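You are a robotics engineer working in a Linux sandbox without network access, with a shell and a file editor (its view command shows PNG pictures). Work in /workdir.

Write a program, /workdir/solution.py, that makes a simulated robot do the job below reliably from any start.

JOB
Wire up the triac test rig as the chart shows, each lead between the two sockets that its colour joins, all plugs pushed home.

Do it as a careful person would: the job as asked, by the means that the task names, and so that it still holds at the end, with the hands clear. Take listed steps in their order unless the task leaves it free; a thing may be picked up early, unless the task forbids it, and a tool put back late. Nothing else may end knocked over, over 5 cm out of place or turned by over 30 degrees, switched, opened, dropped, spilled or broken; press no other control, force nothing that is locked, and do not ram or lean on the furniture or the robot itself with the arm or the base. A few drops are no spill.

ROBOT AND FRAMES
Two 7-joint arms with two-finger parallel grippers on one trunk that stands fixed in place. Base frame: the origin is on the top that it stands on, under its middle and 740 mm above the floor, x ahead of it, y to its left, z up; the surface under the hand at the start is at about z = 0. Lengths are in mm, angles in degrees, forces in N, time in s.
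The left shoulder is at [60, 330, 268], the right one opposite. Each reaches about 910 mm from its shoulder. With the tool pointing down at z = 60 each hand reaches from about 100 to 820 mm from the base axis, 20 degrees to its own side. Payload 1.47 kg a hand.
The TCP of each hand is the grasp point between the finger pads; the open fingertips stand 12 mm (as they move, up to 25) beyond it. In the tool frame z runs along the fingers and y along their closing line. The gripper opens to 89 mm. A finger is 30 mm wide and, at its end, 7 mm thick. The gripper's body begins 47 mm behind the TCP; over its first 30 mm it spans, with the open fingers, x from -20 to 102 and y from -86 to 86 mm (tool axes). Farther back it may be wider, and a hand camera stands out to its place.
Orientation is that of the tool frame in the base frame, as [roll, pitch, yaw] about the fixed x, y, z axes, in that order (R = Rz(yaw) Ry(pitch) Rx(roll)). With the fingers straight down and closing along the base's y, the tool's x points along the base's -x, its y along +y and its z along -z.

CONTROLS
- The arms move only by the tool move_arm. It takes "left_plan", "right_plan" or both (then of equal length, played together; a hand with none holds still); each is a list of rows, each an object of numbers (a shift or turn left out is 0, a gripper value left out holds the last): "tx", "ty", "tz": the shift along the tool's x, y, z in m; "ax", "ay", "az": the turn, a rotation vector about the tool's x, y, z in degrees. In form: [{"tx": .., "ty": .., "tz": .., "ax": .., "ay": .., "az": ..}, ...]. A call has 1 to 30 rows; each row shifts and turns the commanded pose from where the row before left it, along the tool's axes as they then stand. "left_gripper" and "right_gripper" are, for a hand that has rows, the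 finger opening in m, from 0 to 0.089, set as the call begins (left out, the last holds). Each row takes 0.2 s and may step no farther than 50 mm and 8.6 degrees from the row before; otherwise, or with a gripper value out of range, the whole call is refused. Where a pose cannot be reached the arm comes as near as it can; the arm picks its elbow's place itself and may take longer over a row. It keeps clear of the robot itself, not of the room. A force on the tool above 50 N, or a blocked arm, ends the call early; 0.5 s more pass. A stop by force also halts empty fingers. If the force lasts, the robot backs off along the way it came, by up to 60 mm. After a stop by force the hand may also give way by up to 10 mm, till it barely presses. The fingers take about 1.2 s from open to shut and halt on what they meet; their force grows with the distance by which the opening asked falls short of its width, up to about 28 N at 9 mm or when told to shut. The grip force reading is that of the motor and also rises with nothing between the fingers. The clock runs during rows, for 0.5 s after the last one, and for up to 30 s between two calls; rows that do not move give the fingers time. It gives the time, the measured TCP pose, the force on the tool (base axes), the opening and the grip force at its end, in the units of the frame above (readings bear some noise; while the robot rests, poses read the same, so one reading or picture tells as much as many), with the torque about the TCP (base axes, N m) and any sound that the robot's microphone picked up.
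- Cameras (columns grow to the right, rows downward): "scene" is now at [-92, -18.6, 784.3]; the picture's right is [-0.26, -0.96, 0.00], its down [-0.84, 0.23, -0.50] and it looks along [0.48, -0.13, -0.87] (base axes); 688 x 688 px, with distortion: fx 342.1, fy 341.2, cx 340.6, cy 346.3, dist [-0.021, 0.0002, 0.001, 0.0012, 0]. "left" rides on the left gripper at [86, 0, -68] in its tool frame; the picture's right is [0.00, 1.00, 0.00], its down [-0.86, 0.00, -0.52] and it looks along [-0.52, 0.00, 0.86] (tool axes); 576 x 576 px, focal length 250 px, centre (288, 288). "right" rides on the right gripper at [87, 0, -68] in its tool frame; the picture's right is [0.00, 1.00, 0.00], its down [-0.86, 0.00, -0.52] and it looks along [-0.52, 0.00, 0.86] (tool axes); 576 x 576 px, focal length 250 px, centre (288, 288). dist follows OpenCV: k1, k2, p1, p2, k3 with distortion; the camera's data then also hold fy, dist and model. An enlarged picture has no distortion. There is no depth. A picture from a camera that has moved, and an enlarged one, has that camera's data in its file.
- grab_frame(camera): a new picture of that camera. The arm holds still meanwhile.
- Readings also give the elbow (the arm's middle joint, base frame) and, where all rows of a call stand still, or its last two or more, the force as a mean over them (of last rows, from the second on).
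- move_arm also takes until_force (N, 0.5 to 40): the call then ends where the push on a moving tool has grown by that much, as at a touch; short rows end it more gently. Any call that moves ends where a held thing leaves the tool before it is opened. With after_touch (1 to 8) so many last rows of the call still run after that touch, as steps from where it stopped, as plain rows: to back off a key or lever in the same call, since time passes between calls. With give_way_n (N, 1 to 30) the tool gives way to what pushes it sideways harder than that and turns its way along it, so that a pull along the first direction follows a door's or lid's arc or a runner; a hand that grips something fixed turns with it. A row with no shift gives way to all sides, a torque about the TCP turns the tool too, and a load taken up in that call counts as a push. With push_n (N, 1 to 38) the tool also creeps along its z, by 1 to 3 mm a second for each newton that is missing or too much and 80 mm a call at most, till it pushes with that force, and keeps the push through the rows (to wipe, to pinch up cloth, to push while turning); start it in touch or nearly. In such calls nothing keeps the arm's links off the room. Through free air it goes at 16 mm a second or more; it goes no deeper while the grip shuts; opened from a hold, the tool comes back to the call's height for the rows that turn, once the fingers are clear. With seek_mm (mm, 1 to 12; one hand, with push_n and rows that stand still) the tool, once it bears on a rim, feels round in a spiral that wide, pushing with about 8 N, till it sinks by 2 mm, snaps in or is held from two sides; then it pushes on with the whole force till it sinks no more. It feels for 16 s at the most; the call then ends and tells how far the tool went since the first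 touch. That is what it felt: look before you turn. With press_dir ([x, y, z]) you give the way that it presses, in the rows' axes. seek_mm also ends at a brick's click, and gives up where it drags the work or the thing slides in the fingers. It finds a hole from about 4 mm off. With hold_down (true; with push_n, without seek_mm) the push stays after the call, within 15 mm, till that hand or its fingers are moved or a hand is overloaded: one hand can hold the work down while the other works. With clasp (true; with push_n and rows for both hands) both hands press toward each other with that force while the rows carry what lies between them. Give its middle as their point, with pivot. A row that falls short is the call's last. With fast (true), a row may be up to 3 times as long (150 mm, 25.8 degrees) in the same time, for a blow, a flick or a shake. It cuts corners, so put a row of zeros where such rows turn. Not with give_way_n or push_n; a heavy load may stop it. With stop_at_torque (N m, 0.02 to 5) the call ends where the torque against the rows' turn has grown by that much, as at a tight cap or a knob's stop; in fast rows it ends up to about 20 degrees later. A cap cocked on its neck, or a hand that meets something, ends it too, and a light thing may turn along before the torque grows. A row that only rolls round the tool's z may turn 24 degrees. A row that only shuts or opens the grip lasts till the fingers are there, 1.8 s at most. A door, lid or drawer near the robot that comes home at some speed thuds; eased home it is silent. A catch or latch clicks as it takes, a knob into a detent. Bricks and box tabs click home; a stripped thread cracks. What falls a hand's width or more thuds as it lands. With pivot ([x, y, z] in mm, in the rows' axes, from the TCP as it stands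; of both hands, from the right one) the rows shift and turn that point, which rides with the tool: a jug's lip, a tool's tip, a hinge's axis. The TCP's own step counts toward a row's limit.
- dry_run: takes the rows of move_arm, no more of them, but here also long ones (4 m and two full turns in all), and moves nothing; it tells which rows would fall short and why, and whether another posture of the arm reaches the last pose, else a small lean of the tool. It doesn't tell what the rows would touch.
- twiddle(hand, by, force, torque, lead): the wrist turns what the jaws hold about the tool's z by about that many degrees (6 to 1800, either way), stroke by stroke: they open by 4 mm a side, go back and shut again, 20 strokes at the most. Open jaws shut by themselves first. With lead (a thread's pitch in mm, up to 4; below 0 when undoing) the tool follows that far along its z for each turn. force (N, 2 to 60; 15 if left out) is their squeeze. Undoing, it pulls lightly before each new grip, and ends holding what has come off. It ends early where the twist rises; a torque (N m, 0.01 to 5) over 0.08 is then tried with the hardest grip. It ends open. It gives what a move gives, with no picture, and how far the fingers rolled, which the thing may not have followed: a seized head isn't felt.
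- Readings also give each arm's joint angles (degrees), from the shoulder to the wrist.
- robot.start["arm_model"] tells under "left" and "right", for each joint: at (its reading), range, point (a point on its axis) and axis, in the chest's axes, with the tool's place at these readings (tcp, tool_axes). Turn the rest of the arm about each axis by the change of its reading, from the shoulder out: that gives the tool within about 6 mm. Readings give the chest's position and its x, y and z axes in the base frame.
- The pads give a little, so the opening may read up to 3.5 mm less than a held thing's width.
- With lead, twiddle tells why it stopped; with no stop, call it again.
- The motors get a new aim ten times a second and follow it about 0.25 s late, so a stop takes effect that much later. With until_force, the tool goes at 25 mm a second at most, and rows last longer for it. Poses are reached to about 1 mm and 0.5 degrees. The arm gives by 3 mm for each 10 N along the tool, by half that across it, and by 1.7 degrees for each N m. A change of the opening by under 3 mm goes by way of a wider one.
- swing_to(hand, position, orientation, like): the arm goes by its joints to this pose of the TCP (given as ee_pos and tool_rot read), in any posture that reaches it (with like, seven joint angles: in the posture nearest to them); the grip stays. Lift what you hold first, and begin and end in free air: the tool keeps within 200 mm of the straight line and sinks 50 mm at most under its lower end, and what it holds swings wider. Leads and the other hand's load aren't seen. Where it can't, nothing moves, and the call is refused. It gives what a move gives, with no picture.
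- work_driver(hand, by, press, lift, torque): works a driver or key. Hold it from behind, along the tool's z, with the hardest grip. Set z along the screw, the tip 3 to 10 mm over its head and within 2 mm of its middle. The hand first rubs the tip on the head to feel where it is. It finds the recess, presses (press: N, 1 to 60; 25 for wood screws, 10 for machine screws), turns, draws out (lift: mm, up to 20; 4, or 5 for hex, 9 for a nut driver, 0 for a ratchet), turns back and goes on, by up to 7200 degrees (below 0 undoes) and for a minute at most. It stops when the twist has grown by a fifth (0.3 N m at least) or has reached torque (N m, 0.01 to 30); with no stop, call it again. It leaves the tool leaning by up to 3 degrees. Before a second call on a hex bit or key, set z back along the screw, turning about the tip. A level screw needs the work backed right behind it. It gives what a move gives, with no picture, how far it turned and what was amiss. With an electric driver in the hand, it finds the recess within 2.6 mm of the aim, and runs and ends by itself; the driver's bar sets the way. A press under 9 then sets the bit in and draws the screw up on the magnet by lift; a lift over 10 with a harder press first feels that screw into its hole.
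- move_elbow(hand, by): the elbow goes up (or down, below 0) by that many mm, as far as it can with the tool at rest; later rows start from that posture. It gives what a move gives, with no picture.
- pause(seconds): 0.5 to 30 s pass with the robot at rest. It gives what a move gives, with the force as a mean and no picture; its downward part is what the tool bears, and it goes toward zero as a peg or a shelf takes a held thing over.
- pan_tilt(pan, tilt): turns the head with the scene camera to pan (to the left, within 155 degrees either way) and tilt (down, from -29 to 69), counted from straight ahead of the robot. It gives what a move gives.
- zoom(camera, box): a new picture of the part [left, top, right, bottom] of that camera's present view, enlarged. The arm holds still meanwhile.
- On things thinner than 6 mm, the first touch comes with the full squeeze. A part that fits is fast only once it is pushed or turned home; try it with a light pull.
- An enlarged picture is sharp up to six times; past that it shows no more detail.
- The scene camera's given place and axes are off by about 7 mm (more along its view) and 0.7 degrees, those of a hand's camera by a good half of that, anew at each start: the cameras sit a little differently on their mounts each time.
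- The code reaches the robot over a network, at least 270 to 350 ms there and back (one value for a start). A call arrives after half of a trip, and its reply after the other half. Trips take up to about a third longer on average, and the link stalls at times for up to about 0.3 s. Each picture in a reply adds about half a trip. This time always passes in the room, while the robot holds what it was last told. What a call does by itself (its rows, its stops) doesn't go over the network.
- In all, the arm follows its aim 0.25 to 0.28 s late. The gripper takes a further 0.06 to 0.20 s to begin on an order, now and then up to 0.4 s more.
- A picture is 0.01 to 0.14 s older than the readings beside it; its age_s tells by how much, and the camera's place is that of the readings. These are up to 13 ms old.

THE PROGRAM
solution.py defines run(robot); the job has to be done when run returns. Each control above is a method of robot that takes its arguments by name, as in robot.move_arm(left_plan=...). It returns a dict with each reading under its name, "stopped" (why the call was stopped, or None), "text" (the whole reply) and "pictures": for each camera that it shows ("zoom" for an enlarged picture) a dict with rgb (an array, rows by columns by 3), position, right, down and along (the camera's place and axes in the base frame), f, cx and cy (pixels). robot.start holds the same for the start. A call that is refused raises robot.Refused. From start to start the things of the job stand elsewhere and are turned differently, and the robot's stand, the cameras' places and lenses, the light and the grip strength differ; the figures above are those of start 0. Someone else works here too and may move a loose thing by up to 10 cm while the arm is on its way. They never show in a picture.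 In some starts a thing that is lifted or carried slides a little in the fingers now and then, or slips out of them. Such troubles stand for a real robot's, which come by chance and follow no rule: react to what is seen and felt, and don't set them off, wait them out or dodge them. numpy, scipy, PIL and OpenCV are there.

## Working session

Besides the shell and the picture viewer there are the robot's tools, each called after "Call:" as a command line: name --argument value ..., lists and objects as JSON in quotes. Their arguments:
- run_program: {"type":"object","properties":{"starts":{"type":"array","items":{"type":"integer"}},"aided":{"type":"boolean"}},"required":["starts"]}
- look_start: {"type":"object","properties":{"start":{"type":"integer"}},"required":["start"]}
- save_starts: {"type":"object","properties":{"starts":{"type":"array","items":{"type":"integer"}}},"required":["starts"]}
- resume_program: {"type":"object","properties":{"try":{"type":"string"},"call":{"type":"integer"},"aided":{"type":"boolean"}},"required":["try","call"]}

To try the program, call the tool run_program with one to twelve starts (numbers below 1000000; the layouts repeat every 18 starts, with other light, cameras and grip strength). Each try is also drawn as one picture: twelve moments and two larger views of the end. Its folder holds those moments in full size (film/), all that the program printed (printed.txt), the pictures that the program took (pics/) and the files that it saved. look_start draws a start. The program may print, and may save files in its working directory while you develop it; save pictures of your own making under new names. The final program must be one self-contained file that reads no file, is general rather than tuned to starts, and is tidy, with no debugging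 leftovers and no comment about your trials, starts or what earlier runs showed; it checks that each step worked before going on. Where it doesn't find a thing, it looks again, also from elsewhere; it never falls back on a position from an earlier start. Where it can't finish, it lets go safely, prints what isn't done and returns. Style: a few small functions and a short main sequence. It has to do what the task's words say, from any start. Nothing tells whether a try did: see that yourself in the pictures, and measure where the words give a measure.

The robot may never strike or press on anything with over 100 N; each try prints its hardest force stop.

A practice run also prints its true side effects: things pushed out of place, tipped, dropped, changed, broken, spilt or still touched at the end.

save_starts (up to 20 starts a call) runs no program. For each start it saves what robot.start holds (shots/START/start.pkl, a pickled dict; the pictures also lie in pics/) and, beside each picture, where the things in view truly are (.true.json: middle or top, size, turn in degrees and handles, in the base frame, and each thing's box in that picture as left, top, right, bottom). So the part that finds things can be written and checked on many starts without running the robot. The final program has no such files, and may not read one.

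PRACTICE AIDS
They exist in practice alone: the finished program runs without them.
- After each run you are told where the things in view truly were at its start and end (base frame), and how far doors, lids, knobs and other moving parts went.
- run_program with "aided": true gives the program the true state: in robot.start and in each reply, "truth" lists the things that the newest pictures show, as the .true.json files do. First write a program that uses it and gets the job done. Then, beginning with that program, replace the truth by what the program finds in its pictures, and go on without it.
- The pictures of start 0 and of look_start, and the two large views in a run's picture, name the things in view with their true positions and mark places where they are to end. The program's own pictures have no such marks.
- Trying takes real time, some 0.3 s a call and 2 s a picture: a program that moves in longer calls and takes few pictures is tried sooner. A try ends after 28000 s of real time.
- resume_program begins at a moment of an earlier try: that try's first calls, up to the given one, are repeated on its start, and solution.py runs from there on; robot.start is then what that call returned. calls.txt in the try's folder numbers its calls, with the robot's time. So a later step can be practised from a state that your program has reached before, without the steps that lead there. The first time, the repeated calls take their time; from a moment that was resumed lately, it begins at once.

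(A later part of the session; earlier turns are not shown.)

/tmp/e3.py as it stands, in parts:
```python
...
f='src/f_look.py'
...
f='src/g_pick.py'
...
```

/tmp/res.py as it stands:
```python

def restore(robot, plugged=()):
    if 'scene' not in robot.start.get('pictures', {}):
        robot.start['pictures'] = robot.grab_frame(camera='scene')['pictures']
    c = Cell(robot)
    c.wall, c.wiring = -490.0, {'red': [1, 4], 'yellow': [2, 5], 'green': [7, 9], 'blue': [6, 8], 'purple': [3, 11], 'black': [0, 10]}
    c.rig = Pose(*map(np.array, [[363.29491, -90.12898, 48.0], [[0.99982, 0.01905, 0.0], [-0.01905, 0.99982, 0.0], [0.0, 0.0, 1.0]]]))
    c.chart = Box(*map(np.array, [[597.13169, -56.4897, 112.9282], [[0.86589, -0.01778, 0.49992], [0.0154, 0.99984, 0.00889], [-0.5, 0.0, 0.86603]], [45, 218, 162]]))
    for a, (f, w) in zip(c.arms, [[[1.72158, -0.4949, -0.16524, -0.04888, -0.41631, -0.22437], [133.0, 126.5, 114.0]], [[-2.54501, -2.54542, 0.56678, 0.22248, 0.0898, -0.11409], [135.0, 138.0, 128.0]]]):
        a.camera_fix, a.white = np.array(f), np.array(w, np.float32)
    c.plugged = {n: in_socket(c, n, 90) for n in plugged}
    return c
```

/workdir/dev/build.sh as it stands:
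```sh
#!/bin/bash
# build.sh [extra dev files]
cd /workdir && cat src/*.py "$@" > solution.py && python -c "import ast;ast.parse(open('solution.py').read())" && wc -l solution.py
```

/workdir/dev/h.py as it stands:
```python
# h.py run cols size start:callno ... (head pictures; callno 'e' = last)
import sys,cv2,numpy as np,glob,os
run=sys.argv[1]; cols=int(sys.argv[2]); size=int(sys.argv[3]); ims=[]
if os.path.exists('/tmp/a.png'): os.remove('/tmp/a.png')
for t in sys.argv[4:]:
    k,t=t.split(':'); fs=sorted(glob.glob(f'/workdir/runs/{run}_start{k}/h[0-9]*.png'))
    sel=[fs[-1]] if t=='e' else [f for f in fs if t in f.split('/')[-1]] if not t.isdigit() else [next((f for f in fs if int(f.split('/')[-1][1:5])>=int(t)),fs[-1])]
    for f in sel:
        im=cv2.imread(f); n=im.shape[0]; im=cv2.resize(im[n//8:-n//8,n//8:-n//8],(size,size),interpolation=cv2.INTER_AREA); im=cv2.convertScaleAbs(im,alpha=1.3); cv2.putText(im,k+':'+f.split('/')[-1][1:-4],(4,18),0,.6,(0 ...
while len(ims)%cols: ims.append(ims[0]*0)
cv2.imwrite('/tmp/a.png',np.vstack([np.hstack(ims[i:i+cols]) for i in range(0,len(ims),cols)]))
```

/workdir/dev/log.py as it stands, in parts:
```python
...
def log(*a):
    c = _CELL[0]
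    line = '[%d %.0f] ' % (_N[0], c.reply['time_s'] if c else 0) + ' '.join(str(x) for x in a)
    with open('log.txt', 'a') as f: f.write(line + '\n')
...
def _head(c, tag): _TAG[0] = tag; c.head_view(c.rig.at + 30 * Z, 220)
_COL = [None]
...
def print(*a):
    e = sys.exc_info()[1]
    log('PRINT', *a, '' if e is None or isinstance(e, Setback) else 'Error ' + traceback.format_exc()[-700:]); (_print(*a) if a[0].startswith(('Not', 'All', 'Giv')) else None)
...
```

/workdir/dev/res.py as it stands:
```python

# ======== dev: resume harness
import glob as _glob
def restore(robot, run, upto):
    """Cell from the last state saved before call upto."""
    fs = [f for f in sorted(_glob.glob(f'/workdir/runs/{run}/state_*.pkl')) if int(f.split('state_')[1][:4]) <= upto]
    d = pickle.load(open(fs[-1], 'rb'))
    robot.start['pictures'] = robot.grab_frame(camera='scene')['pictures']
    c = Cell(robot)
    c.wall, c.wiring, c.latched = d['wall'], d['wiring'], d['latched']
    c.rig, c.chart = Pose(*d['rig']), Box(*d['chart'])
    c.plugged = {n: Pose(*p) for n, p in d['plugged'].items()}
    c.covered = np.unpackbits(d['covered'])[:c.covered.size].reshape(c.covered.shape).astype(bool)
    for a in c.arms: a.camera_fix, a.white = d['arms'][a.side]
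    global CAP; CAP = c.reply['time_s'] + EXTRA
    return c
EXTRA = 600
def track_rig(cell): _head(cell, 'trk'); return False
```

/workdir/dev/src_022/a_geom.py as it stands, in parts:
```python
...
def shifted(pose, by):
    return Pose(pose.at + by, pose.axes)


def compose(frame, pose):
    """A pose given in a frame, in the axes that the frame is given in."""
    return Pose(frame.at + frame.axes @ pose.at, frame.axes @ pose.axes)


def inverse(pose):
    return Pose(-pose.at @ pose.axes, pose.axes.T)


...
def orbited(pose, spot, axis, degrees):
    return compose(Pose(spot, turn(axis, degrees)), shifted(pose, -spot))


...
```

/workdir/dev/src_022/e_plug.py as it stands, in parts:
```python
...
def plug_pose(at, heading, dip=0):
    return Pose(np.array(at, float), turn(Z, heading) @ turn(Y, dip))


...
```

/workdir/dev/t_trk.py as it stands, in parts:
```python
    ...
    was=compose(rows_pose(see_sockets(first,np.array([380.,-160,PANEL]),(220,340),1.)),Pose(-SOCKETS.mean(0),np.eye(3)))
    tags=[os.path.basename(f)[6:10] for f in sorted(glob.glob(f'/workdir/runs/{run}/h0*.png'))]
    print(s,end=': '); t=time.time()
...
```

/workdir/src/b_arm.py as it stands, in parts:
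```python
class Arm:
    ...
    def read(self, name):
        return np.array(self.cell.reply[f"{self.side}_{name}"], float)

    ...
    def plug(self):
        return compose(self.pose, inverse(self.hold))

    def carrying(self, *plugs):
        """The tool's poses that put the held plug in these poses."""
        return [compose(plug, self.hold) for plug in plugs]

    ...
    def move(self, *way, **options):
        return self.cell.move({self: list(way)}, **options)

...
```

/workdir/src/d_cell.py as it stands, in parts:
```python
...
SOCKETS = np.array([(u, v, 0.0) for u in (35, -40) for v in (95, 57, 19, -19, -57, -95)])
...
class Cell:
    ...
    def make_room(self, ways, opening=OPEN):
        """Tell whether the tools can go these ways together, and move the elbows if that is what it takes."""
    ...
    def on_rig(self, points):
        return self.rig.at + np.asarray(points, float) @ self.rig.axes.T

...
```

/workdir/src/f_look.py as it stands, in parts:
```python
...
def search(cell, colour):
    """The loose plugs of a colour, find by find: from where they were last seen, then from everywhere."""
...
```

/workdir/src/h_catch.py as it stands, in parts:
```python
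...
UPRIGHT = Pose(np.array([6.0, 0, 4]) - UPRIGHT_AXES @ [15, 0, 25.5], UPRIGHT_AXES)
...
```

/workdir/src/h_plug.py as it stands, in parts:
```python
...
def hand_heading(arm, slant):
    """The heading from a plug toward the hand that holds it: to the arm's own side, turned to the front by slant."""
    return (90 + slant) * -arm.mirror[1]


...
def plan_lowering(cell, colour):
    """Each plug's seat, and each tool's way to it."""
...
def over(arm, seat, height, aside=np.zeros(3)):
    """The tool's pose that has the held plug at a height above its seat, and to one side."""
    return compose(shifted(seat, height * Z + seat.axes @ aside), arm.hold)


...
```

Call:
resume_program --try "026_start83" --call 421 --aided true

```text
start 83: the program ran to its end; ended at 1117 s after 54 calls; force stops 1, the hardest at 50 N; side effects: rig green lead a is still touched; rig green lead b is still touched; rig blue lead is still touched; rig red lead is still touched; picture: runs/027_start83/film.png
truly, at the start (base frame, mm): black lead middle [243.0, 96.0, 3.0]; black plug middle [145.0, 112.0, 6.0], turned -88.0 degrees; black plug middle [146.0, 74.0, 6.0], turned -88.0 degrees; blue lead middle [388.0, 144.0, 3.0]; blue plug middle [293.0, 171.0, 6.0], turned -95.0 degrees; blue plug middle [289.0, 133.0, 6.0], turned -95.0 degrees; green lead middle [269.0, 43.0, 3.0]; green plug middle [181.0, 19.0, 6.0], turned -78.0 degrees; green plug middle [188.0, -18.0, 6.0], turned -78.0 degrees; red lead middle [251.0, -252.0, 3.0]; red plug middle [176.0, -183.0, 6.0], turned -110.0 degrees; red plug middle [164.0, -219.0, 6.0], turned -110.0 degrees; yellow lead middle [288.0, -349.0, 4.0]; yellow plug middle [208.0, -289.0, 6.0], turned -114.0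 degrees; yellow plug middle [191.0, -325.0, 6.0], turned -117.0 degrees; purple lead middle [313.0, -354.0, 4.0]
truly, at the end (base frame, mm): black lead middle [243.0, 96.0, 3.0]; black plug middle [145.0, 112.0, 6.0], turned -88.0 degrees; black plug middle [146.0, 74.0, 6.0], turned -88.0 degrees; blue lead middle [358.0, -42.0, 90.0]; blue plug middle [307.0, -11.0, 59.0], turned 168.0 degrees; blue plug middle [304.0, -87.0, 58.0], turned -82.0 degrees; green lead middle [337.0, -81.0, 137.0]; green plug middle [305.0, -48.0, 58.0], turned 169.0 degrees; green plug middle [303.0, -122.0, 86.0], turned 8.0 degrees; red lead middle [340.0, -97.0, 78.0]; red plug middle [376.0, -165.0, 59.0], turned -9.0 degrees; red plug middle [380.0, -51.0, 58.0], turned -173.0 degrees; yellow lead middle [273.0, -9.0, 59.0]; yellow plug middle [363.0, -26.0, 55.0], turned -41.0 degrees; yellow plug middle [362.0, 5.0, 54.0], turned -26.0 degrees; purple lead middle [234.0, -278.0, 26.0]
```

```bash
cd /workdir; cut -c1-200 runs/027_start83/log.txt; python dev/h.py 027 4 400 83:over 83:sw
```

```text
[0 1026]   seats 0.6s bow 0 ['[306. -48.  62.] h78', '[ 303. -124.   62.] h278']
[5 1042]   INHAND over left err [ 2.4 -0.4 -1.4] tilt 0/1 yaw 78/79 open 11.9 27.4 F [ 0.1 -0.3 -0.1]
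[7 1046]     @touch_down move_ {'until_force': 3} row 5 (left hand): the force on the too [] ('l', array([300., -40.,  99.]), array([-0.2,  0.6,  0.4]))
[8 1047]     touch [0. 7. 0.] pin out by -1.7
[9 1048]     @push_home move_ {'until_force': 3} row 3 (left hand): the force on the too [] ('l', array([306., -41.,  98.]), array([ 0.5, -0.9,  0.1]))
[10 1060]     @_pr move_ {'push_n': 9, 'seek_mm': 8} row 2 (left hand): it sank and bears ag ['touch: [-0.6, 0.1, -5.9]', 'heard: snap'] ('l', array([306., -42.,  84.]), array([-0.2, -1.8,  1.3]))
[11 1061]     press 9 from [-0.7 -0.4 14.7] by [ -0.5  -1.  -14.7] F [ 0.3 -0.2 -0.2]
[13 1065]     press 22 from [-1.  -1.6  0. ] by [ 0.4 -0.5 -0.3] F [-0.1 -0.2  1. ]
[13 1065]   PUSH True [-0.7 -2.1 -0.3] F [-0.1 -0.2  1. ] open 11.9
[19 1074] swept [0. 0. 1.] [  5.4 -32.3  16.1] [ 0.7 -0.4  0.9]
[28 1086] swept [0. 1. 0.] [33.5  6.6 17.4] [ 0.7  0.1 -0.5]
[37 1098] swept [-0. -1. -0.] [-32.4  -6.   16.8] [-0.2  0.3 -0.1]
[46 1110] swept [0.  0.7 0.7] [ 26.8 -19.6  16.3] [0.3 0.1 0.6]
```

View /tmp/a.png

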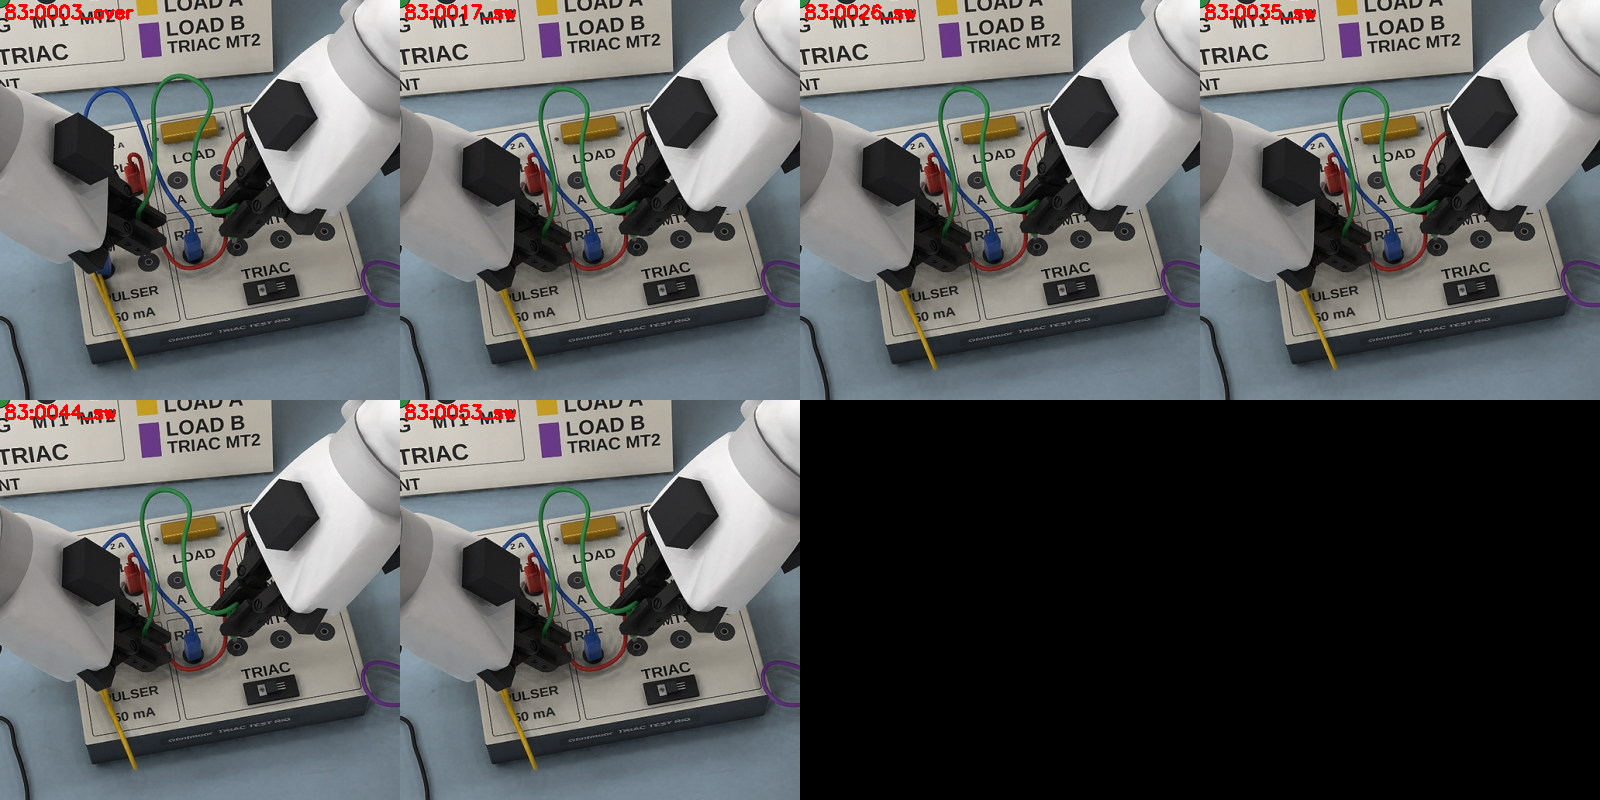

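```bash
cd /workdir; cat > /tmp/m.py <<'EOF'
import sys,cv2,numpy as np,glob,re
ims=[]
for d in sorted(glob.glob('/workdir/runs/02[56]_start*')):
    L=open(d+'/log.txt').read(); m=re.search(r'\[(\d+) \d+\] LEAD blue',L)
    if not m: continue
    n=int(m.group(1)); f=next(f for f in sorted(glob.glob(d+'/h0*.png')) if int(f.split('/')[-1][1:5])>n)
    im=cv2.imread(f); k=im.shape[0]; im=cv2.convertScaleAbs(cv2.resize(im[k//5:-k//4,k//5:-k//4],(260,260),interpolation=cv2.INTER_AREA),alpha=1.3)
    p=[x for x in re.findall(r'\[(\d+) \d+\]  PLUGIN',L) if int(x)<n]
    cv2.putText(im,d.split('start')[1]+' '+','.join(p),(4,18),0,.6,(0,0,255),2); ims.append(im)
while len(ims)%6: ims.append(ims[0]*0)
cv2.imwrite('/tmp/a.png',np.vstack([np.hstack(ims[i:i+6]) for i in range(0,len(ims),6)]))
EOF
python /tmp/m.py; grep -h "seats" runs/02[56]_start*/log.txt | grep -v "bow 0" | awk '{print $6}' | sort | uniq -c
```

```text
     58 50
```

View /tmp/a.png

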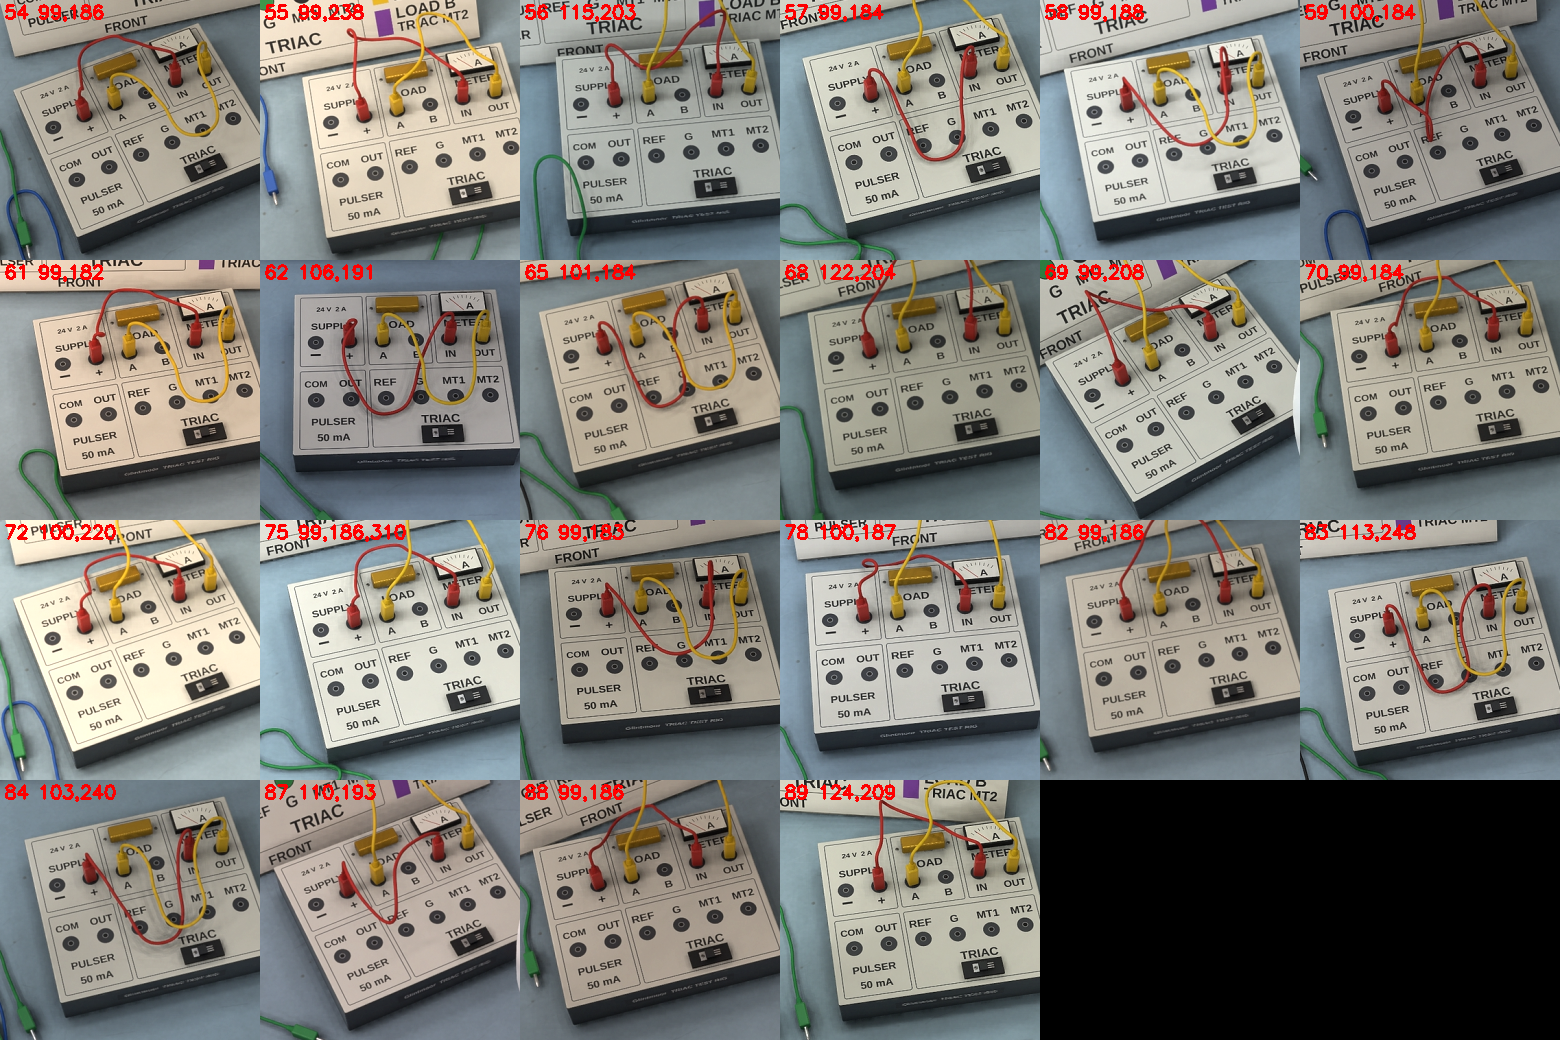

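```bash
cd /workdir; cat > /tmp/x.py <<'EOF'
RUN, CALL, COL = '025_start57', 99, 'red'
def mid(c, tag):
    _head(c, tag)
    t = [t for t in c.reply['truth'] if t['name'] == COL + ' lead']
    s = c.on_rig(SOCKETS[c.wiring[COL]].mean(0)); p = (c.left.plug.at + c.right.plug.at) / 2
    log(tag, 'plugs', (p - s) @ c.rig.axes, 'mid', [((np.array(x['centre']) - p) @ c.rig.axes, x.get('size')) for x in t])
def _run(robot):
    c = restore(robot, RUN, CALL); _COL[0] = COL
    for a in c.arms: a.hold, a.ready = UPRIGHT, True
    pair, ways = plan_lowering(c, COL)
    mid(c, 'start')
    c.move({arm: way[:1] for arm, way in ways.items()}, step=25); mid(c, 'spread')
    for k in range(1, 5):
        c.move({arm: way[k:k + 1] for arm, way in ways.items()}, step=10, until_force=6); mid(c, 'w%d' % k)
    back = c.rig.axes[:, 0]
    for n, (b, up) in enumerate([(0, 150), (50, 150), (50, 80), (0, 26)]):
        c.move({arm: [over(arm, shifted(seat, b * back), up)] for arm, seat in zip(c.arms, pair)}, step=10, until_force=6); mid(c, 'd%d' % n)
EOF
dev/build.sh dev/log.py dev/res.py /tmp/x.py
```

```text
1708 solution.py
```

Call:
resume_program --try "025_start57" --call 99 --aided true

```text
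start 57: the program ran to its end; ended at 242 s after 21 calls; force stops 0; side effects: rig red lead a is still touched; rig red lead b is still touched; picture: runs/028_start57/film.png
truly, at the start (base frame, mm): black lead middle [268.0, 275.0, 3.0]; black plug middle [169.0, 254.0, 6.0], turned -62.0 degrees; black plug middle [187.0, 220.0, 6.0], turned -62.0 degrees; blue lead middle [305.0, 162.0, 3.0]; blue plug middle [207.0, 181.0, 6.0], turned -90.0 degrees; blue plug middle [207.0, 143.0, 6.0], turned -90.0 degrees; green lead middle [214.0, 28.0, 3.0]; green plug middle [164.0, 9.0, 6.0], turned -119.0 degrees; green plug middle [146.0, -25.0, 6.0], turned -119.0 degrees; red lead middle [461.0, -290.0, 3.0]; red plug middle [364.0, -269.0, 6.0], turned -91.0 degrees; red plug middle [363.0, -307.0, 6.0], turned -91.0 degrees; yellow lead middle [381.0, -333.0, 3.0]; yellow plug middle [279.0, -328.0, 6.0], turned -74.0 degrees; yellow plug middle [289.0, -364.0, 6.0], turned -74.0 degrees; purple lead middle [307.0, -435.0, 3.0]
truly, at the end (base frame, mm): black lead middle [268.0, 275.0, 3.0]; black plug middle [169.0, 254.0, 6.0], turned -62.0 degrees; black plug middle [187.0, 220.0, 6.0], turned -62.0 degrees; blue lead middle [305.0, 162.0, 3.0]; blue plug middle [207.0, 181.0, 6.0], turned -90.0 degrees; blue plug middle [207.0, 143.0, 6.0], turned -90.0 degrees; green lead middle [214.0, 28.0, 3.0]; green plug middle [164.0, 9.0, 6.0], turned -119.0 degrees; green plug middle [146.0, -25.0, 6.0], turned -119.0 degrees; red lead middle [313.0, -102.0, 128.0]; red plug middle [368.0, -152.0, 87.0], turned -2.0 degrees; yellow lead middle [381.0, -333.0, 3.0]; yellow plug middle [279.0, -328.0, 6.0], turned -75.0 degrees; yellow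 plug middle [289.0, -364.0, 6.0], turned -74.0 degrees; purple lead middle [307.0, -435.0, 3.0]; purple plug middle [215.0, -395.0, 6.0], turned -103.0 degrees
```

```bash
cd /workdir; cut -c1-200 runs/028_start57/log.txt; python dev/h.py 028 5 320 57:h0
```

```text
[1 202]    swivel right [ 20.   7. -17.  -0.  -3. -11.  -2.] [-0.2 -0.2  0. ]
[1 202]   seats 1.4s bow 50 ['[353. -37.  62.] h108', '[ 368. -150.   62.] h268']
[2 202] start plugs [ 60.1 108.2 292.9] mid [(array([-19.7, -13.9,  39.1]), None)]
[4 205] spread plugs [  0.8   0.3 214.6] mid [(array([-33.2,   0.8,  45.4]), None)]
[6 210] w1 plugs [  9.3  -0.9 174.2] mid [(array([42.4, -2.1, 72.8]), None)]
[8 214] w2 plugs [  9.7  -0.  129.2] mid [(array([43.1, -2.1, 72.8]), None)]
[10 218] w3 plugs [ 2.9  0.6 74. ] mid [(array([-30.4,  -0.2,  61. ]), None)]
[12 221] w4 plugs [ 0.3 -0.5 39.5] mid [(array([-47.3,  -1.5,  45.5]), None)]
[14 228] d0 plugs [  0.3   0.9 164.6] mid [(array([-47.2,  -1.9,  40.4]), None)]
[16 232] d1 plugs [ 50.3  -1.  162.6] mid [(array([-48. ,  -1.5,  40.4]), None)]
[18 236] d2 plugs [50.   0.9 94.1] mid [(array([-47.4,  -1.4,  39.9]), None)]
[20 241] d3 plugs [-1.3 -0.6 40.3] mid [(array([-46.8,  -1.3,  39.7]), None)]
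```

View /tmp/a.png

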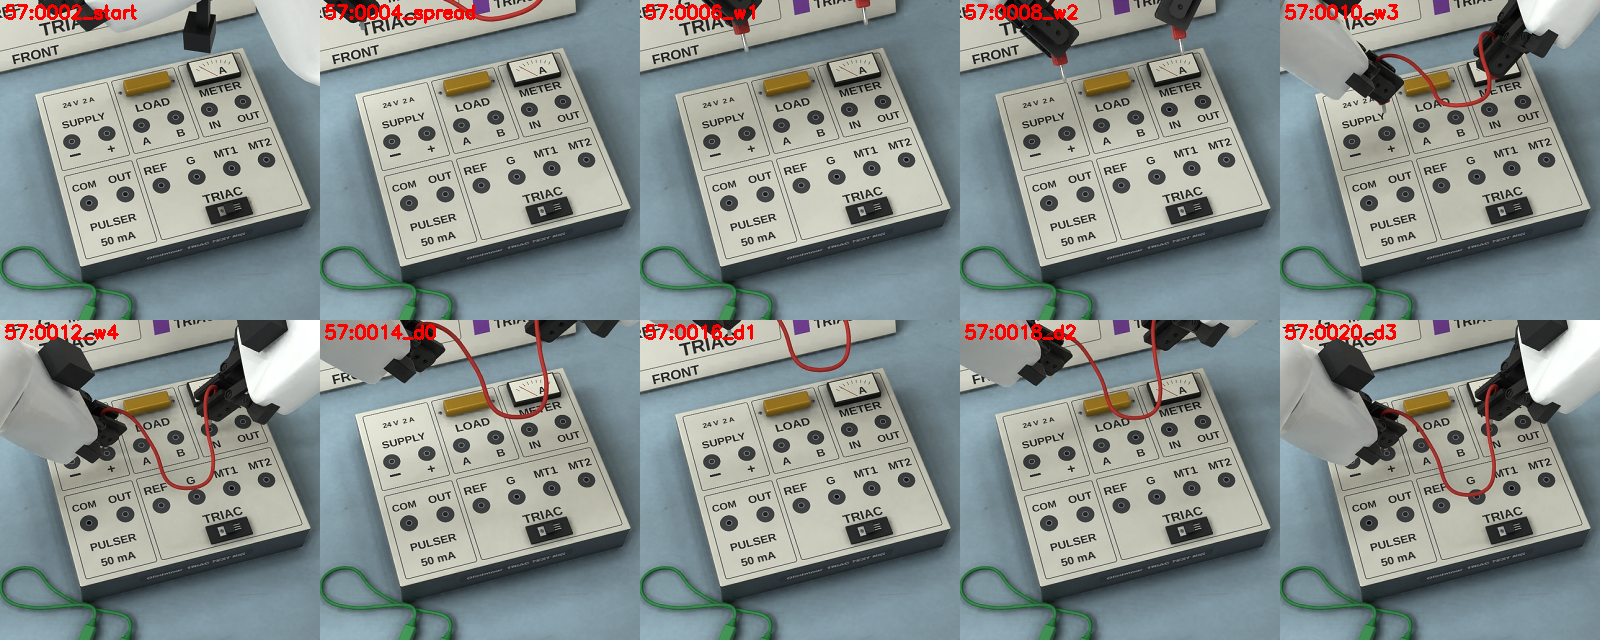

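```bash
cd /workdir; cat > /tmp/x0.py <<'EOF'
def mid(c, tag):
    _head(c, tag)
    t = [t for t in c.reply['truth'] if t['name'] == COL + ' lead']
    s = c.on_rig(SOCKETS[c.wiring[COL]].mean(0)); p = (c.left.plug.at + c.right.plug.at) / 2
    log(tag, 'plugs', (p - s) @ c.rig.axes, 'mid', [((np.array(x['centre']) - p) @ c.rig.axes) for x in t], c.left.read('wrist_force'), c.right.read('wrist_force'))
def _run(robot):
    c = restore(robot, RUN, CALL); _COL[0] = COL
    for a in c.arms: a.hold, a.ready = UPRIGHT, True
    pair, ways = plan_lowering(c, COL)
    def go(half, slant, lean=0, fw=0):
        w = {a: a.carrying(compose(c.rig, plug_pose(SOCKETS[c.wiring[COL]].mean(0) + [-fw, -half * a.mirror[1], 215], hand_heading(a, slant), 90))) for a in c.arms}
        if lean: w = {a: [orbited(w[a][0], compose(w[a][0], inverse(a.hold)).at, c.rig.axes[:, 0], lean * a.mirror[1])] for a in c.arms}
        ok = c.make_room(w); log('go', half, slant, lean, ok)
        if ok: c.move(w, step=20, until_force=4); mid(c, 'sp')
    def down():
        w = {arm: way[1:2] for arm, way in ways.items()}; log(c.make_room(w)); c.move(w, step=20)
        w = {arm: [shifted(way[4], 80 * Z)] for arm, way in ways.items()}; c.move(w, step=15); mid(c, 'RESULT')
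    for args in TRIALS:
        go(*args); down()
EOF
cat > /tmp/x.py <<'EOF'
RUN, CALL, COL = '025_start57', 99, 'red'
TRIALS = [(105, -22), (105, -45, 0, 40), (118, -45, 0, 40), (128, -45, 0, 40), (128, -60, 0, 60)]
EOF
dev/build.sh dev/log.py dev/res.py /tmp/x0.py /tmp/x.py
```

```text
1712 solution.py
```

Call:
resume_program --try "025_start57" --call 99 --aided true

```text
start 57: the program ran to its end; ended at 272 s after 28 calls; force stops 0; side effects: rig red lead a is still touched; rig red lead b is still touched; picture: runs/029_start57/film.png
truly, at the start (base frame, mm): black lead middle [268.0, 275.0, 3.0]; black plug middle [169.0, 254.0, 6.0], turned -62.0 degrees; black plug middle [187.0, 220.0, 6.0], turned -62.0 degrees; blue lead middle [305.0, 162.0, 3.0]; blue plug middle [207.0, 181.0, 6.0], turned -90.0 degrees; blue plug middle [207.0, 143.0, 6.0], turned -90.0 degrees; green lead middle [214.0, 28.0, 3.0]; green plug middle [164.0, 9.0, 6.0], turned -119.0 degrees; green plug middle [146.0, -25.0, 6.0], turned -119.0 degrees; red lead middle [461.0, -290.0, 3.0]; red plug middle [364.0, -269.0, 6.0], turned -91.0 degrees; red plug middle [363.0, -307.0, 6.0], turned -91.0 degrees; yellow lead middle [381.0, -333.0, 3.0]; yellow plug middle [279.0, -328.0, 6.0], turned -74.0 degrees; yellow plug middle [289.0, -364.0, 6.0], turned -74.0 degrees; purple lead middle [307.0, -435.0, 3.0]
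truly, at the end (base frame, mm): black lead middle [268.0, 275.0, 3.0]; black plug middle [169.0, 254.0, 6.0], turned -62.0 degrees; black plug middle [187.0, 220.0, 6.0], turned -62.0 degrees; blue lead middle [305.0, 162.0, 3.0]; blue plug middle [207.0, 181.0, 6.0], turned -90.0 degrees; blue plug middle [207.0, 143.0, 6.0], turned -90.0 degrees; green lead middle [214.0, 28.0, 3.0]; green plug middle [164.0, 9.0, 6.0], turned -119.0 degrees; green plug middle [146.0, -25.0, 6.0], turned -119.0 degrees; red lead middle [314.0, -101.0, 200.0]; red plug middle [366.0, -152.0, 168.0], turned -2.0 degrees; red plug middle [352.0, -37.0, 166.0], turned -162.0 degrees; yellow lead middle [381.0, -333.0, 3.0]; yellow plug middle [279.0, -328.0, 6.0], turned -75.0 degrees; yellow plug middle [289.0, -364.0, 6.0], turned -74.0 degrees; purple lead middle [307.0, -435.0, 3.0]
```

```bash
cd /workdir; cut -c1-200 runs/029_start57/log.txt | grep -v swivel
```

```text
[1 202]   seats 1.4s bow 50 ['[353. -37.  62.] h108', '[ 368. -150.   62.] h268']
[1 202] go 105 -22 0 True
[3 211] sp plugs [ -0.    0.3 213.8] mid [array([-33.6,  -0. ,  45.2])] [ 1.2  0.  -0.6] [ 0.4  0.1 -1.1]
[3 211] True
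[6 217] RESULT plugs [ -0.5  -0.6 119.6] mid [array([-46.6,  -1.4,  48.4])] [ 0.6  0.1 -0.2] [ 0.5 -0.5  0.2]
[6 217] go 105 -45 0 True
[8 224] sp plugs [-39.9   0.5 215.3] mid [array([-37. ,   0.5,  45.7])] [ 0.6 -0.6 -0.2] [ 0.4 -0.5 -1.2]
[8 224] True
[11 230] RESULT plugs [  0.2  -0.2 119.6] mid [array([-47.2,  -1.7,  43.4])] [ 0.3  1.  -0.7] [-0.6 -0.1  0. ]
[11 230] go 118 -45 0 True
[13 237] sp plugs [-39.5  -0.1 214.4] mid [array([-28.4,  -0.1,  44.6])] [-0.4 -0.6 -0.4] [-0.1 -0.5  0.5]
[13 237] True
[16 243] RESULT plugs [ -0.8  -0.6 120.6] mid [array([-47. ,  -0.3,  40.4])] [ 0.2  0.3 -0.1] [-0.1 -0.2 -0.9]
[17 245] go 128 -45 0 True
[19 251] sp plugs [-40.9   0.2 215.8] mid [array([-20.8,   0.7,  43.2])] [-0.5 -0.3 -0.6] [-1.1 -0.2 -0.2]
[19 251] True
[22 258] RESULT plugs [ -0.6   0.1 119.4] mid [array([-47.3,  -1. ,  36.6])] [-0.6  0.2 -0.3] [-0.6 -0.5  0.1]
[22 258] go 128 -60 0 True
[24 264] sp plugs [-58.7  -0.3 214.9] mid [array([-21.3,   0.7,  43.1])] [ 0.   0.3 -0.1] [ 0.3  0.3 -0.3]
[24 264] True
[27 271] RESULT plugs [ -1.   -0.9 120.6] mid [array([-45.8,  -0.1,  31.4])] [-0.2 -0.2 -0.4] [ 0.5 -0.5  0. ]
```

```bash
cd /workdir; cat > /tmp/x1.py <<'EOF'
def _run(robot):
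    c = restore(robot, RUN, CALL); _COL[0] = COL
    for a in c.arms: a.hold, a.ready = UPRIGHT, True
    pair, ways = plan_lowering(c, COL)
    def go(half, slant, bow, up=215, fw=0):
        ps = {a: compose(c.rig, plug_pose(SOCKETS[c.wiring[COL]].mean(0) + [-fw, -half * a.mirror[1], up], hand_heading(a, slant), 90)) for a in c.arms}
        w = {a: a.carrying(orbited(p, p.at, c.rig.axes[:, 1], bow)) for a, p in ps.items()}
        if c.make_room(w): c.move(w, step=20, until_force=4); mid(c, 'h%d s%d b%d' % (half, slant, bow))
        else: log('cannot', half, slant, bow)
    for args in TRIALS: go(*args)
EOF
cat > /tmp/x.py <<'EOF'
RUN, CALL, COL = '025_start57', 99, 'red'
TRIALS = [(105, 0, 50), (105, 0, 75), (122, 0, 75), (122, 0, 40), (122, 0, 0), (105, 0, 0), (57, 10, 0), (57, 30, 0), (57, 10, 60), (57, 30, 30), (57, 30, 0), (57, -20, 0), (57, -20, 50), (57, -20, 0)]
EOF
dev/build.sh dev/log.py dev/res.py /tmp/x0.py /tmp/x1.py /tmp/x.py
```

```text
1722 solution.py
```

Call:
resume_program --try "025_start57" --call 99 --aided true

```text
start 57: the program ran to its end; ended at 253 s after 32 calls; force stops 0; side effects: rig red lead a is still touched; rig red lead b is still touched; picture: runs/030_start57/film.png
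truly, at the start (base frame, mm): black lead middle [268.0, 275.0, 3.0]; black plug middle [169.0, 254.0, 6.0], turned -62.0 degrees; black plug middle [187.0, 220.0, 6.0], turned -62.0 degrees; blue lead middle [305.0, 162.0, 3.0]; blue plug middle [207.0, 181.0, 6.0], turned -90.0 degrees; blue plug middle [207.0, 143.0, 6.0], turned -90.0 degrees; green lead middle [214.0, 28.0, 3.0]; green plug middle [164.0, 9.0, 6.0], turned -119.0 degrees; green plug middle [146.0, -25.0, 6.0], turned -119.0 degrees; red lead middle [461.0, -290.0, 3.0]; red plug middle [364.0, -269.0, 6.0], turned -91.0 degrees; red plug middle [363.0, -307.0, 6.0], turned -91.0 degrees; yellow lead middle [381.0, -333.0, 3.0]; yellow plug middle [279.0, -328.0, 6.0], turned -74.0 degrees; yellow plug middle [289.0, -364.0, 6.0], turned -74.0 degrees; purple lead middle [307.0, -435.0, 3.0]
truly, at the end (base frame, mm): black lead middle [268.0, 275.0, 3.0]; black plug middle [169.0, 254.0, 6.0], turned -62.0 degrees; black plug middle [187.0, 220.0, 6.0], turned -62.0 degrees; blue lead middle [305.0, 162.0, 3.0]; blue plug middle [207.0, 181.0, 6.0], turned -90.0 degrees; blue plug middle [207.0, 143.0, 6.0], turned -90.0 degrees; green lead middle [214.0, 28.0, 3.0]; green plug middle [164.0, 9.0, 6.0], turned -119.0 degrees; green plug middle [146.0, -25.0, 6.0], turned -119.0 degrees; red lead middle [311.0, -102.0, 298.0]; red plug middle [368.0, -150.0, 261.0], turned 28.0 degrees; red plug middle [353.0, -37.0, 260.0], turned 167.0 degrees; yellow lead middle [381.0, -333.0, 3.0]; yellow plug middle [279.0, -328.0, 6.0], turned -75.0 degrees; yellow plug middle [289.0, -364.0, 6.0], turned -74.0 degrees; purple lead middle [307.0, -435.0, 3.0]
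```

```bash
cd /workdir; cut -c1-100 runs/030_start57/log.txt | grep -v swivel
```

```text
[1 201]   seats 1.3s bow 50 ['[353. -37.  62.] h108', '[ 368. -150.   62.] h268']
[3 211] h105 s0 b50 plugs [  0.6   0.2 214.4] mid [array([24.2, -0.6, 55.6])] [ 1.2  0.  -0.6] [ 0.4
[6 215] h105 s0 b75 plugs [  0.   -0.6 216.1] mid [array([55.9, -0.9, 37.9])] [0.3 0.3 0.5] [ 0.1 -0
[8 218] h122 s0 b75 plugs [ -0.   -0.5 214.5] mid [array([48. ,  0. , 27.5])] [-0.5  0.3 -0.3] [-0.5
[10 221] h122 s0 b40 plugs [  0.4   0.5 216.2] mid [array([16.5,  0.1, 46.8])] [-0.5 -1.1  0.3] [ 0.
[13 225] h122 s0 b0 plugs [ -0.9  -0.2 214. ] mid [array([-18.5,   0.6,  44. ])] [ 0.  -0.3 -0.4] [ 
[15 228] h105 s0 b0 plugs [  0.7   0.4 215.5] mid [array([-31.4,  -0.5,  44.5])] [-0.2  0.1 -0.6] [0
[17 231] h57 s10 b0 plugs [  0.1  -0.1 214.4] mid [array([-47. ,  -0.9,  44.6])] [ 0.2  0.6 -0.3] [ 
[19 234] h57 s30 b0 plugs [  0.5  -0.1 215.6] mid [array([-43.4,  -1.4,  33.4])] [-0.6 -0.6  0.3] [-
[21 237] h57 s10 b60 plugs [  0.6   0.3 214.8] mid [array([16.1, -0.7, 63.2])] [-0.2 -0.6 -0.3] [-0.
[23 240] h57 s30 b30 plugs [ -1.1  -0.2 215.3] mid [array([-21.6,  -1. ,  45.7])] [-0.3 -0.1 -0.2] [
[25 242] h57 s30 b0 plugs [  0.3   0.4 214.8] mid [array([-42.1,  -1.1,  27.2])] [0.1 0.4 0.6] [ 0.2
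[27 246] h57 s-20 b0 plugs [ -0.4  -0.4 214.9] mid [array([-50.8,  -2.1,  35.1])] [-0.5  0.2 -0.7] [
[29 249] h57 s-20 b50 plugs [  0.6  -0.7 215.3] mid [array([-2.4, -2.2, 63.7])] [ 0.1 -0.2  1. ] [-0
[31 252] h57 s-20 b0 plugs [ -0.1   0.4 214.6] mid [array([-49.9,  -2. ,  35.4])] [ 0.  -0.2  0. ] [
```

```bash
cd /workdir; cat > /tmp/m2.py <<'EOF'
import glob,re,numpy as np,pickle
front={'red':{57,58,59,62,65,76,83,84,87},'yellow':{54,58,61,62,65,76,83,84}}
for col in ('red','yellow'):
  for d in sorted(glob.glob('/workdir/runs/02[56]_start*')):
    k=int(d.split('start')[1]); L=open(d+'/log.txt').read()
    if 'LEAD blue' not in L: continue
    seg=L[L.index('LEAD '+col):]; seg=seg[:seg.index('DONE')]
    picks=list(re.finditer(r"PICK \S+ (\w+) \d+ \('\[([^\]]*)\] h(\d+)",seg)); m=picks[-1]
    p=np.array(m.group(2).split(),float); h=np.radians(float(m.group(3)))
    ps=[np.array(x.split(),float) for x in re.findall(r'plug %s \[([^\]]*)\]'%col,seg[:m.start()])][-2:]
    o=[(q-p)[:2]@[-np.sin(h),np.cos(h)] for q in ps if np.linalg.norm(q-p)>5]
    plans=re.findall(r'plan \S+ (\S+) \[[^\]]*\] h(\d+)',seg[m.end():])
    print(col,k,m.group(1),'other at',np.round(o),'FRONT' if k in front[col] else 'back ',len(picks),plans)
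EOF
python /tmp/m2.py
```

```text
red 54 right other at [-38.] back  1 [('None', '115'), ('None', '281')]
red 55 right other at [-38.] back  1 [('None', '93'), ('None', '289')]
red 56 right other at [-37.] back  1 [('None', '69'), ('None', '329')]
red 57 right other at [38.] FRONT 1 [('None', '90'), ('None', '248')]
red 58 right other at [-38.] FRONT 1 [('None', '97'), ('None', '224')]
red 59 right other at [38.] FRONT 1 [('None', '114'), ('None', '315')]
red 61 right other at [-38.] back  1 [('None', '76'), ('None', '279')]
red 62 right other at [38.] FRONT 1 [('None', '120'), ('None', '242')]
red 65 right other at [38.] FRONT 1 [('None', '57'), ('None', '220')]
red 68 right other at [-38.] back  1 [('None', '29'), ('None', '288')]
red 69 right other at [-38.] back  1 [('None', '41'), ('None', '302')]
red 70 right other at [-38.] back  1 [('None', '112'), ('None', '276')]
red 72 right other at [-38.] back  1 [('None', '114'), ('None', '279')]
red 75 right other at [-39.] back  1 [('None', '117'), ('None', '296')]
red 76 right other at [-38.] FRONT 1 [('None', '90'), ('None', '225')]
red 78 right other at [-39.] back  1 [('None', '78'), ('None', '325')]
red 82 right other at [-39.] back  1 [('None', '28'), ('None', '308')]
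red 83 right other at [38.] FRONT 1 [('None', '57'), ('None', '218')]
red 84 right other at [39.] FRONT 1 [('None', '145'), ('None', '318')]
red 87 right other at [-38.] FRONT 1 [('-60', '89'), ('None', '90'), ('None', '274')]
red 88 right other at [-38.] back  1 [('None', '108'), ('None', '275')]
red 89 right other at [-38.] back  1 [('None', '93'), ('None', '287'), ('None', '112')]
yellow 54 right other at [38.] FRONT 1 [('None', '82'), ('None', '246')]
yellow 55 right other at [-38.] back  1 [('None', '70'), ('30', '281'), ('30', '281'), ('None', '274')]
yellow 56 right other at [-38.] back  1 [('None', '30'), ('None', '215')]
yellow 57 right other at [-37.] back  1 [('None', '110'), ('None', '268')]
yellow 58 right other at [38.] FRONT 1 [('None', '78'), ('None', '244')]
yellow 59 right other at [-37.] back  1 [('None', '31'), ('None', '220')]
yellow 61 right other at [37.] FRONT 1 [('None', '92'), ('None', '246')]
yellow 62 right other at [39.] FRONT 1 [('None', '86'), ('None', '244')]
yellow 65 right other at [40.] FRONT 1 [('None', '89'), ('None', '249')]
yellow 68 right other at [-38.] back  1 [('None', '117'), ('None', '288')]
yellow 69 right other at [-38.] back  1 [('None', '78'), ('None', '240'), ('None', '64')]
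yellow 70 right other at [-38.] back  1 [('None', '119'), ('None', '292')]
yellow 72 right other at [-62.] back  2 [('None', '82'), ('None', '244')]
yellow 75 right other at [-37.] back  1 [('None', '110'), ('None', '270'), ('None', '304')]
yellow 76 right other at [38.] FRONT 1 [('None', '78'), ('None', '242')]
yellow 78 right other at [-38.] back  1 [('None', '32'), ('None', '308')]
yellow 82 right other at [-38.] back  1 [('None', '130'), ('None', '300')]
yellow 83 left other at [-52.] FRONT 2 [('None', '248'), ('None', '55')]
yellow 84 left other at [-117.] FRONT 2 [('None', '264'), ('None', '70')]
yellow 87 right other at [-38.] back  1 [('None', '76'), ('None', '237')]
yellow 88 right other at [-38.] back  1 [('None', '28'), ('None', '309')]
yellow 89 right other at [-38.] back  1 [('None', '115'), ('None', '281')]
```

```bash
cd /workdir; cat > /tmp/m3.py <<'EOF'
import glob,re,numpy as np,pickle
rows=[]
for d in sorted(glob.glob('/workdir/runs/02[56]_start*')):
  k=int(d.split('start')[1]); L=open(d+'/log.txt').read()
  for col in ('red','yellow','blue','green','black','purple'):
    if 'LEAD '+col not in L: continue
    seg=L[L.index('LEAD '+col):]; seg=seg[:seg.index('DONE')] if 'DONE' in seg else seg
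    m=re.search(r"PICK \S+ (\w+) \d+ \('\[([^\]]*)\] h(\d+)', 'toolz', (\[[^\]]*\]), '([^']*)'",seg)
    if not m: continue
    p=np.array(m.group(2).split(),float); h=np.radians(float(m.group(3)))
    ps=[(np.array(x.split(),float),c,e) for x,c,e in re.findall(r'plug %s \[([^\]]*)\] h\d+ crowd (\S+) exp (\S+)'%col,seg[:m.start()])][-2:]
    me=[q for q in ps if np.linalg.norm(q[0]-p)<5]; ot=[q for q in ps if np.linalg.norm(q[0]-p)>5]
    if not ot: rows.append((col,k%18,k,'single')); continue
    o=(ot[0][0]-p)[:2]@[-np.sin(h),np.cos(h)]
    want=-(1 if col in('red','yellow') else -1)*(1 if m.group(1)=='right' else -1)
    if o*want<0: rows.append((col,k%18,k,m.group(1),'WRONG', 'me',me[0][1:],'other',ot[0][1:],m.group(4),m.group(5)))
for r in sorted(rows):
    if r[0] in ('red','yellow') or r[3]=='single' or float(r[6][1])-float(r[8][1])>0.15: print(*r)
print(len(rows))
EOF
python /tmp/m3.py
```

```text
blue 14 68 left WRONG me ('0.00', '0.74') other ('0.00', '0.53') [0.0, 0.0, -1.0] shift 0 open 26
red 3 57 right WRONG me ('0.00', '1.00') other ('0.03', '1.00') [0.0, 0.0, -1.0] shift 0 open 26
red 5 59 right WRONG me ('0.00', '0.53') other ('0.00', '0.52') [0.4, 0.14, -0.91] shift 0 open 34
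red 8 62 right WRONG me ('0.00', '1.00') other ('0.00', '1.00') [0.4, 0.14, -0.91] shift 0 open 34
red 11 65 right WRONG me ('0.00', '1.00') other ('0.00', '1.00') [0.42, 0.0, -0.91] shift 0 open 26
red 11 83 right WRONG me ('0.00', '1.00') other ('0.00', '1.00') [0.42, 0.0, -0.91] shift 0 open 26
red 12 84 right WRONG me ('0.00', '1.00') other ('0.29', '1.00') [0.4, -0.14, -0.91] shift 0 open 34
yellow 0 54 right WRONG me ('0.08', '0.69') other ('0.00', '0.34') [0.42, 0.0, -0.91] shift 0 open 26
yellow 0 72 right WRONG me ('0.12', '0.68') other ('0.00', '0.34') [0.42, 0.0, -0.91] shift 0 open 26
yellow 4 58 right WRONG me ('0.07', '0.97') other ('0.14', '0.97') [0.42, 0.0, -0.91] shift 0 open 26
yellow 4 76 right WRONG me ('0.03', '1.00') other ('0.10', '1.00') [0.42, 0.0, -0.91] shift 0 open 26
yellow 7 61 right WRONG me ('0.10', '0.98') other ('0.01', '0.99') [0.42, 0.0, -0.91] shift 0 open 26
yellow 8 62 right WRONG me ('0.10', '0.31') other ('0.20', '0.31') [0.0, 0.0, -1.0] shift 0 open 26
yellow 9 81 right WRONG me ('0.03', '0.93') other ('0.06', '0.93') [0.42, 0.0, -0.91] shift 0 open 26
yellow 11 65 right WRONG me ('0.05', '0.67') other ('0.00', '0.33') [0.42, 0.0, -0.91] shift 0 open 26
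yellow 11 83 right WRONG me ('0.04', '0.66') other ('0.00', '0.32') [0.42, 0.0, -0.91] shift 0 open 26
45
```

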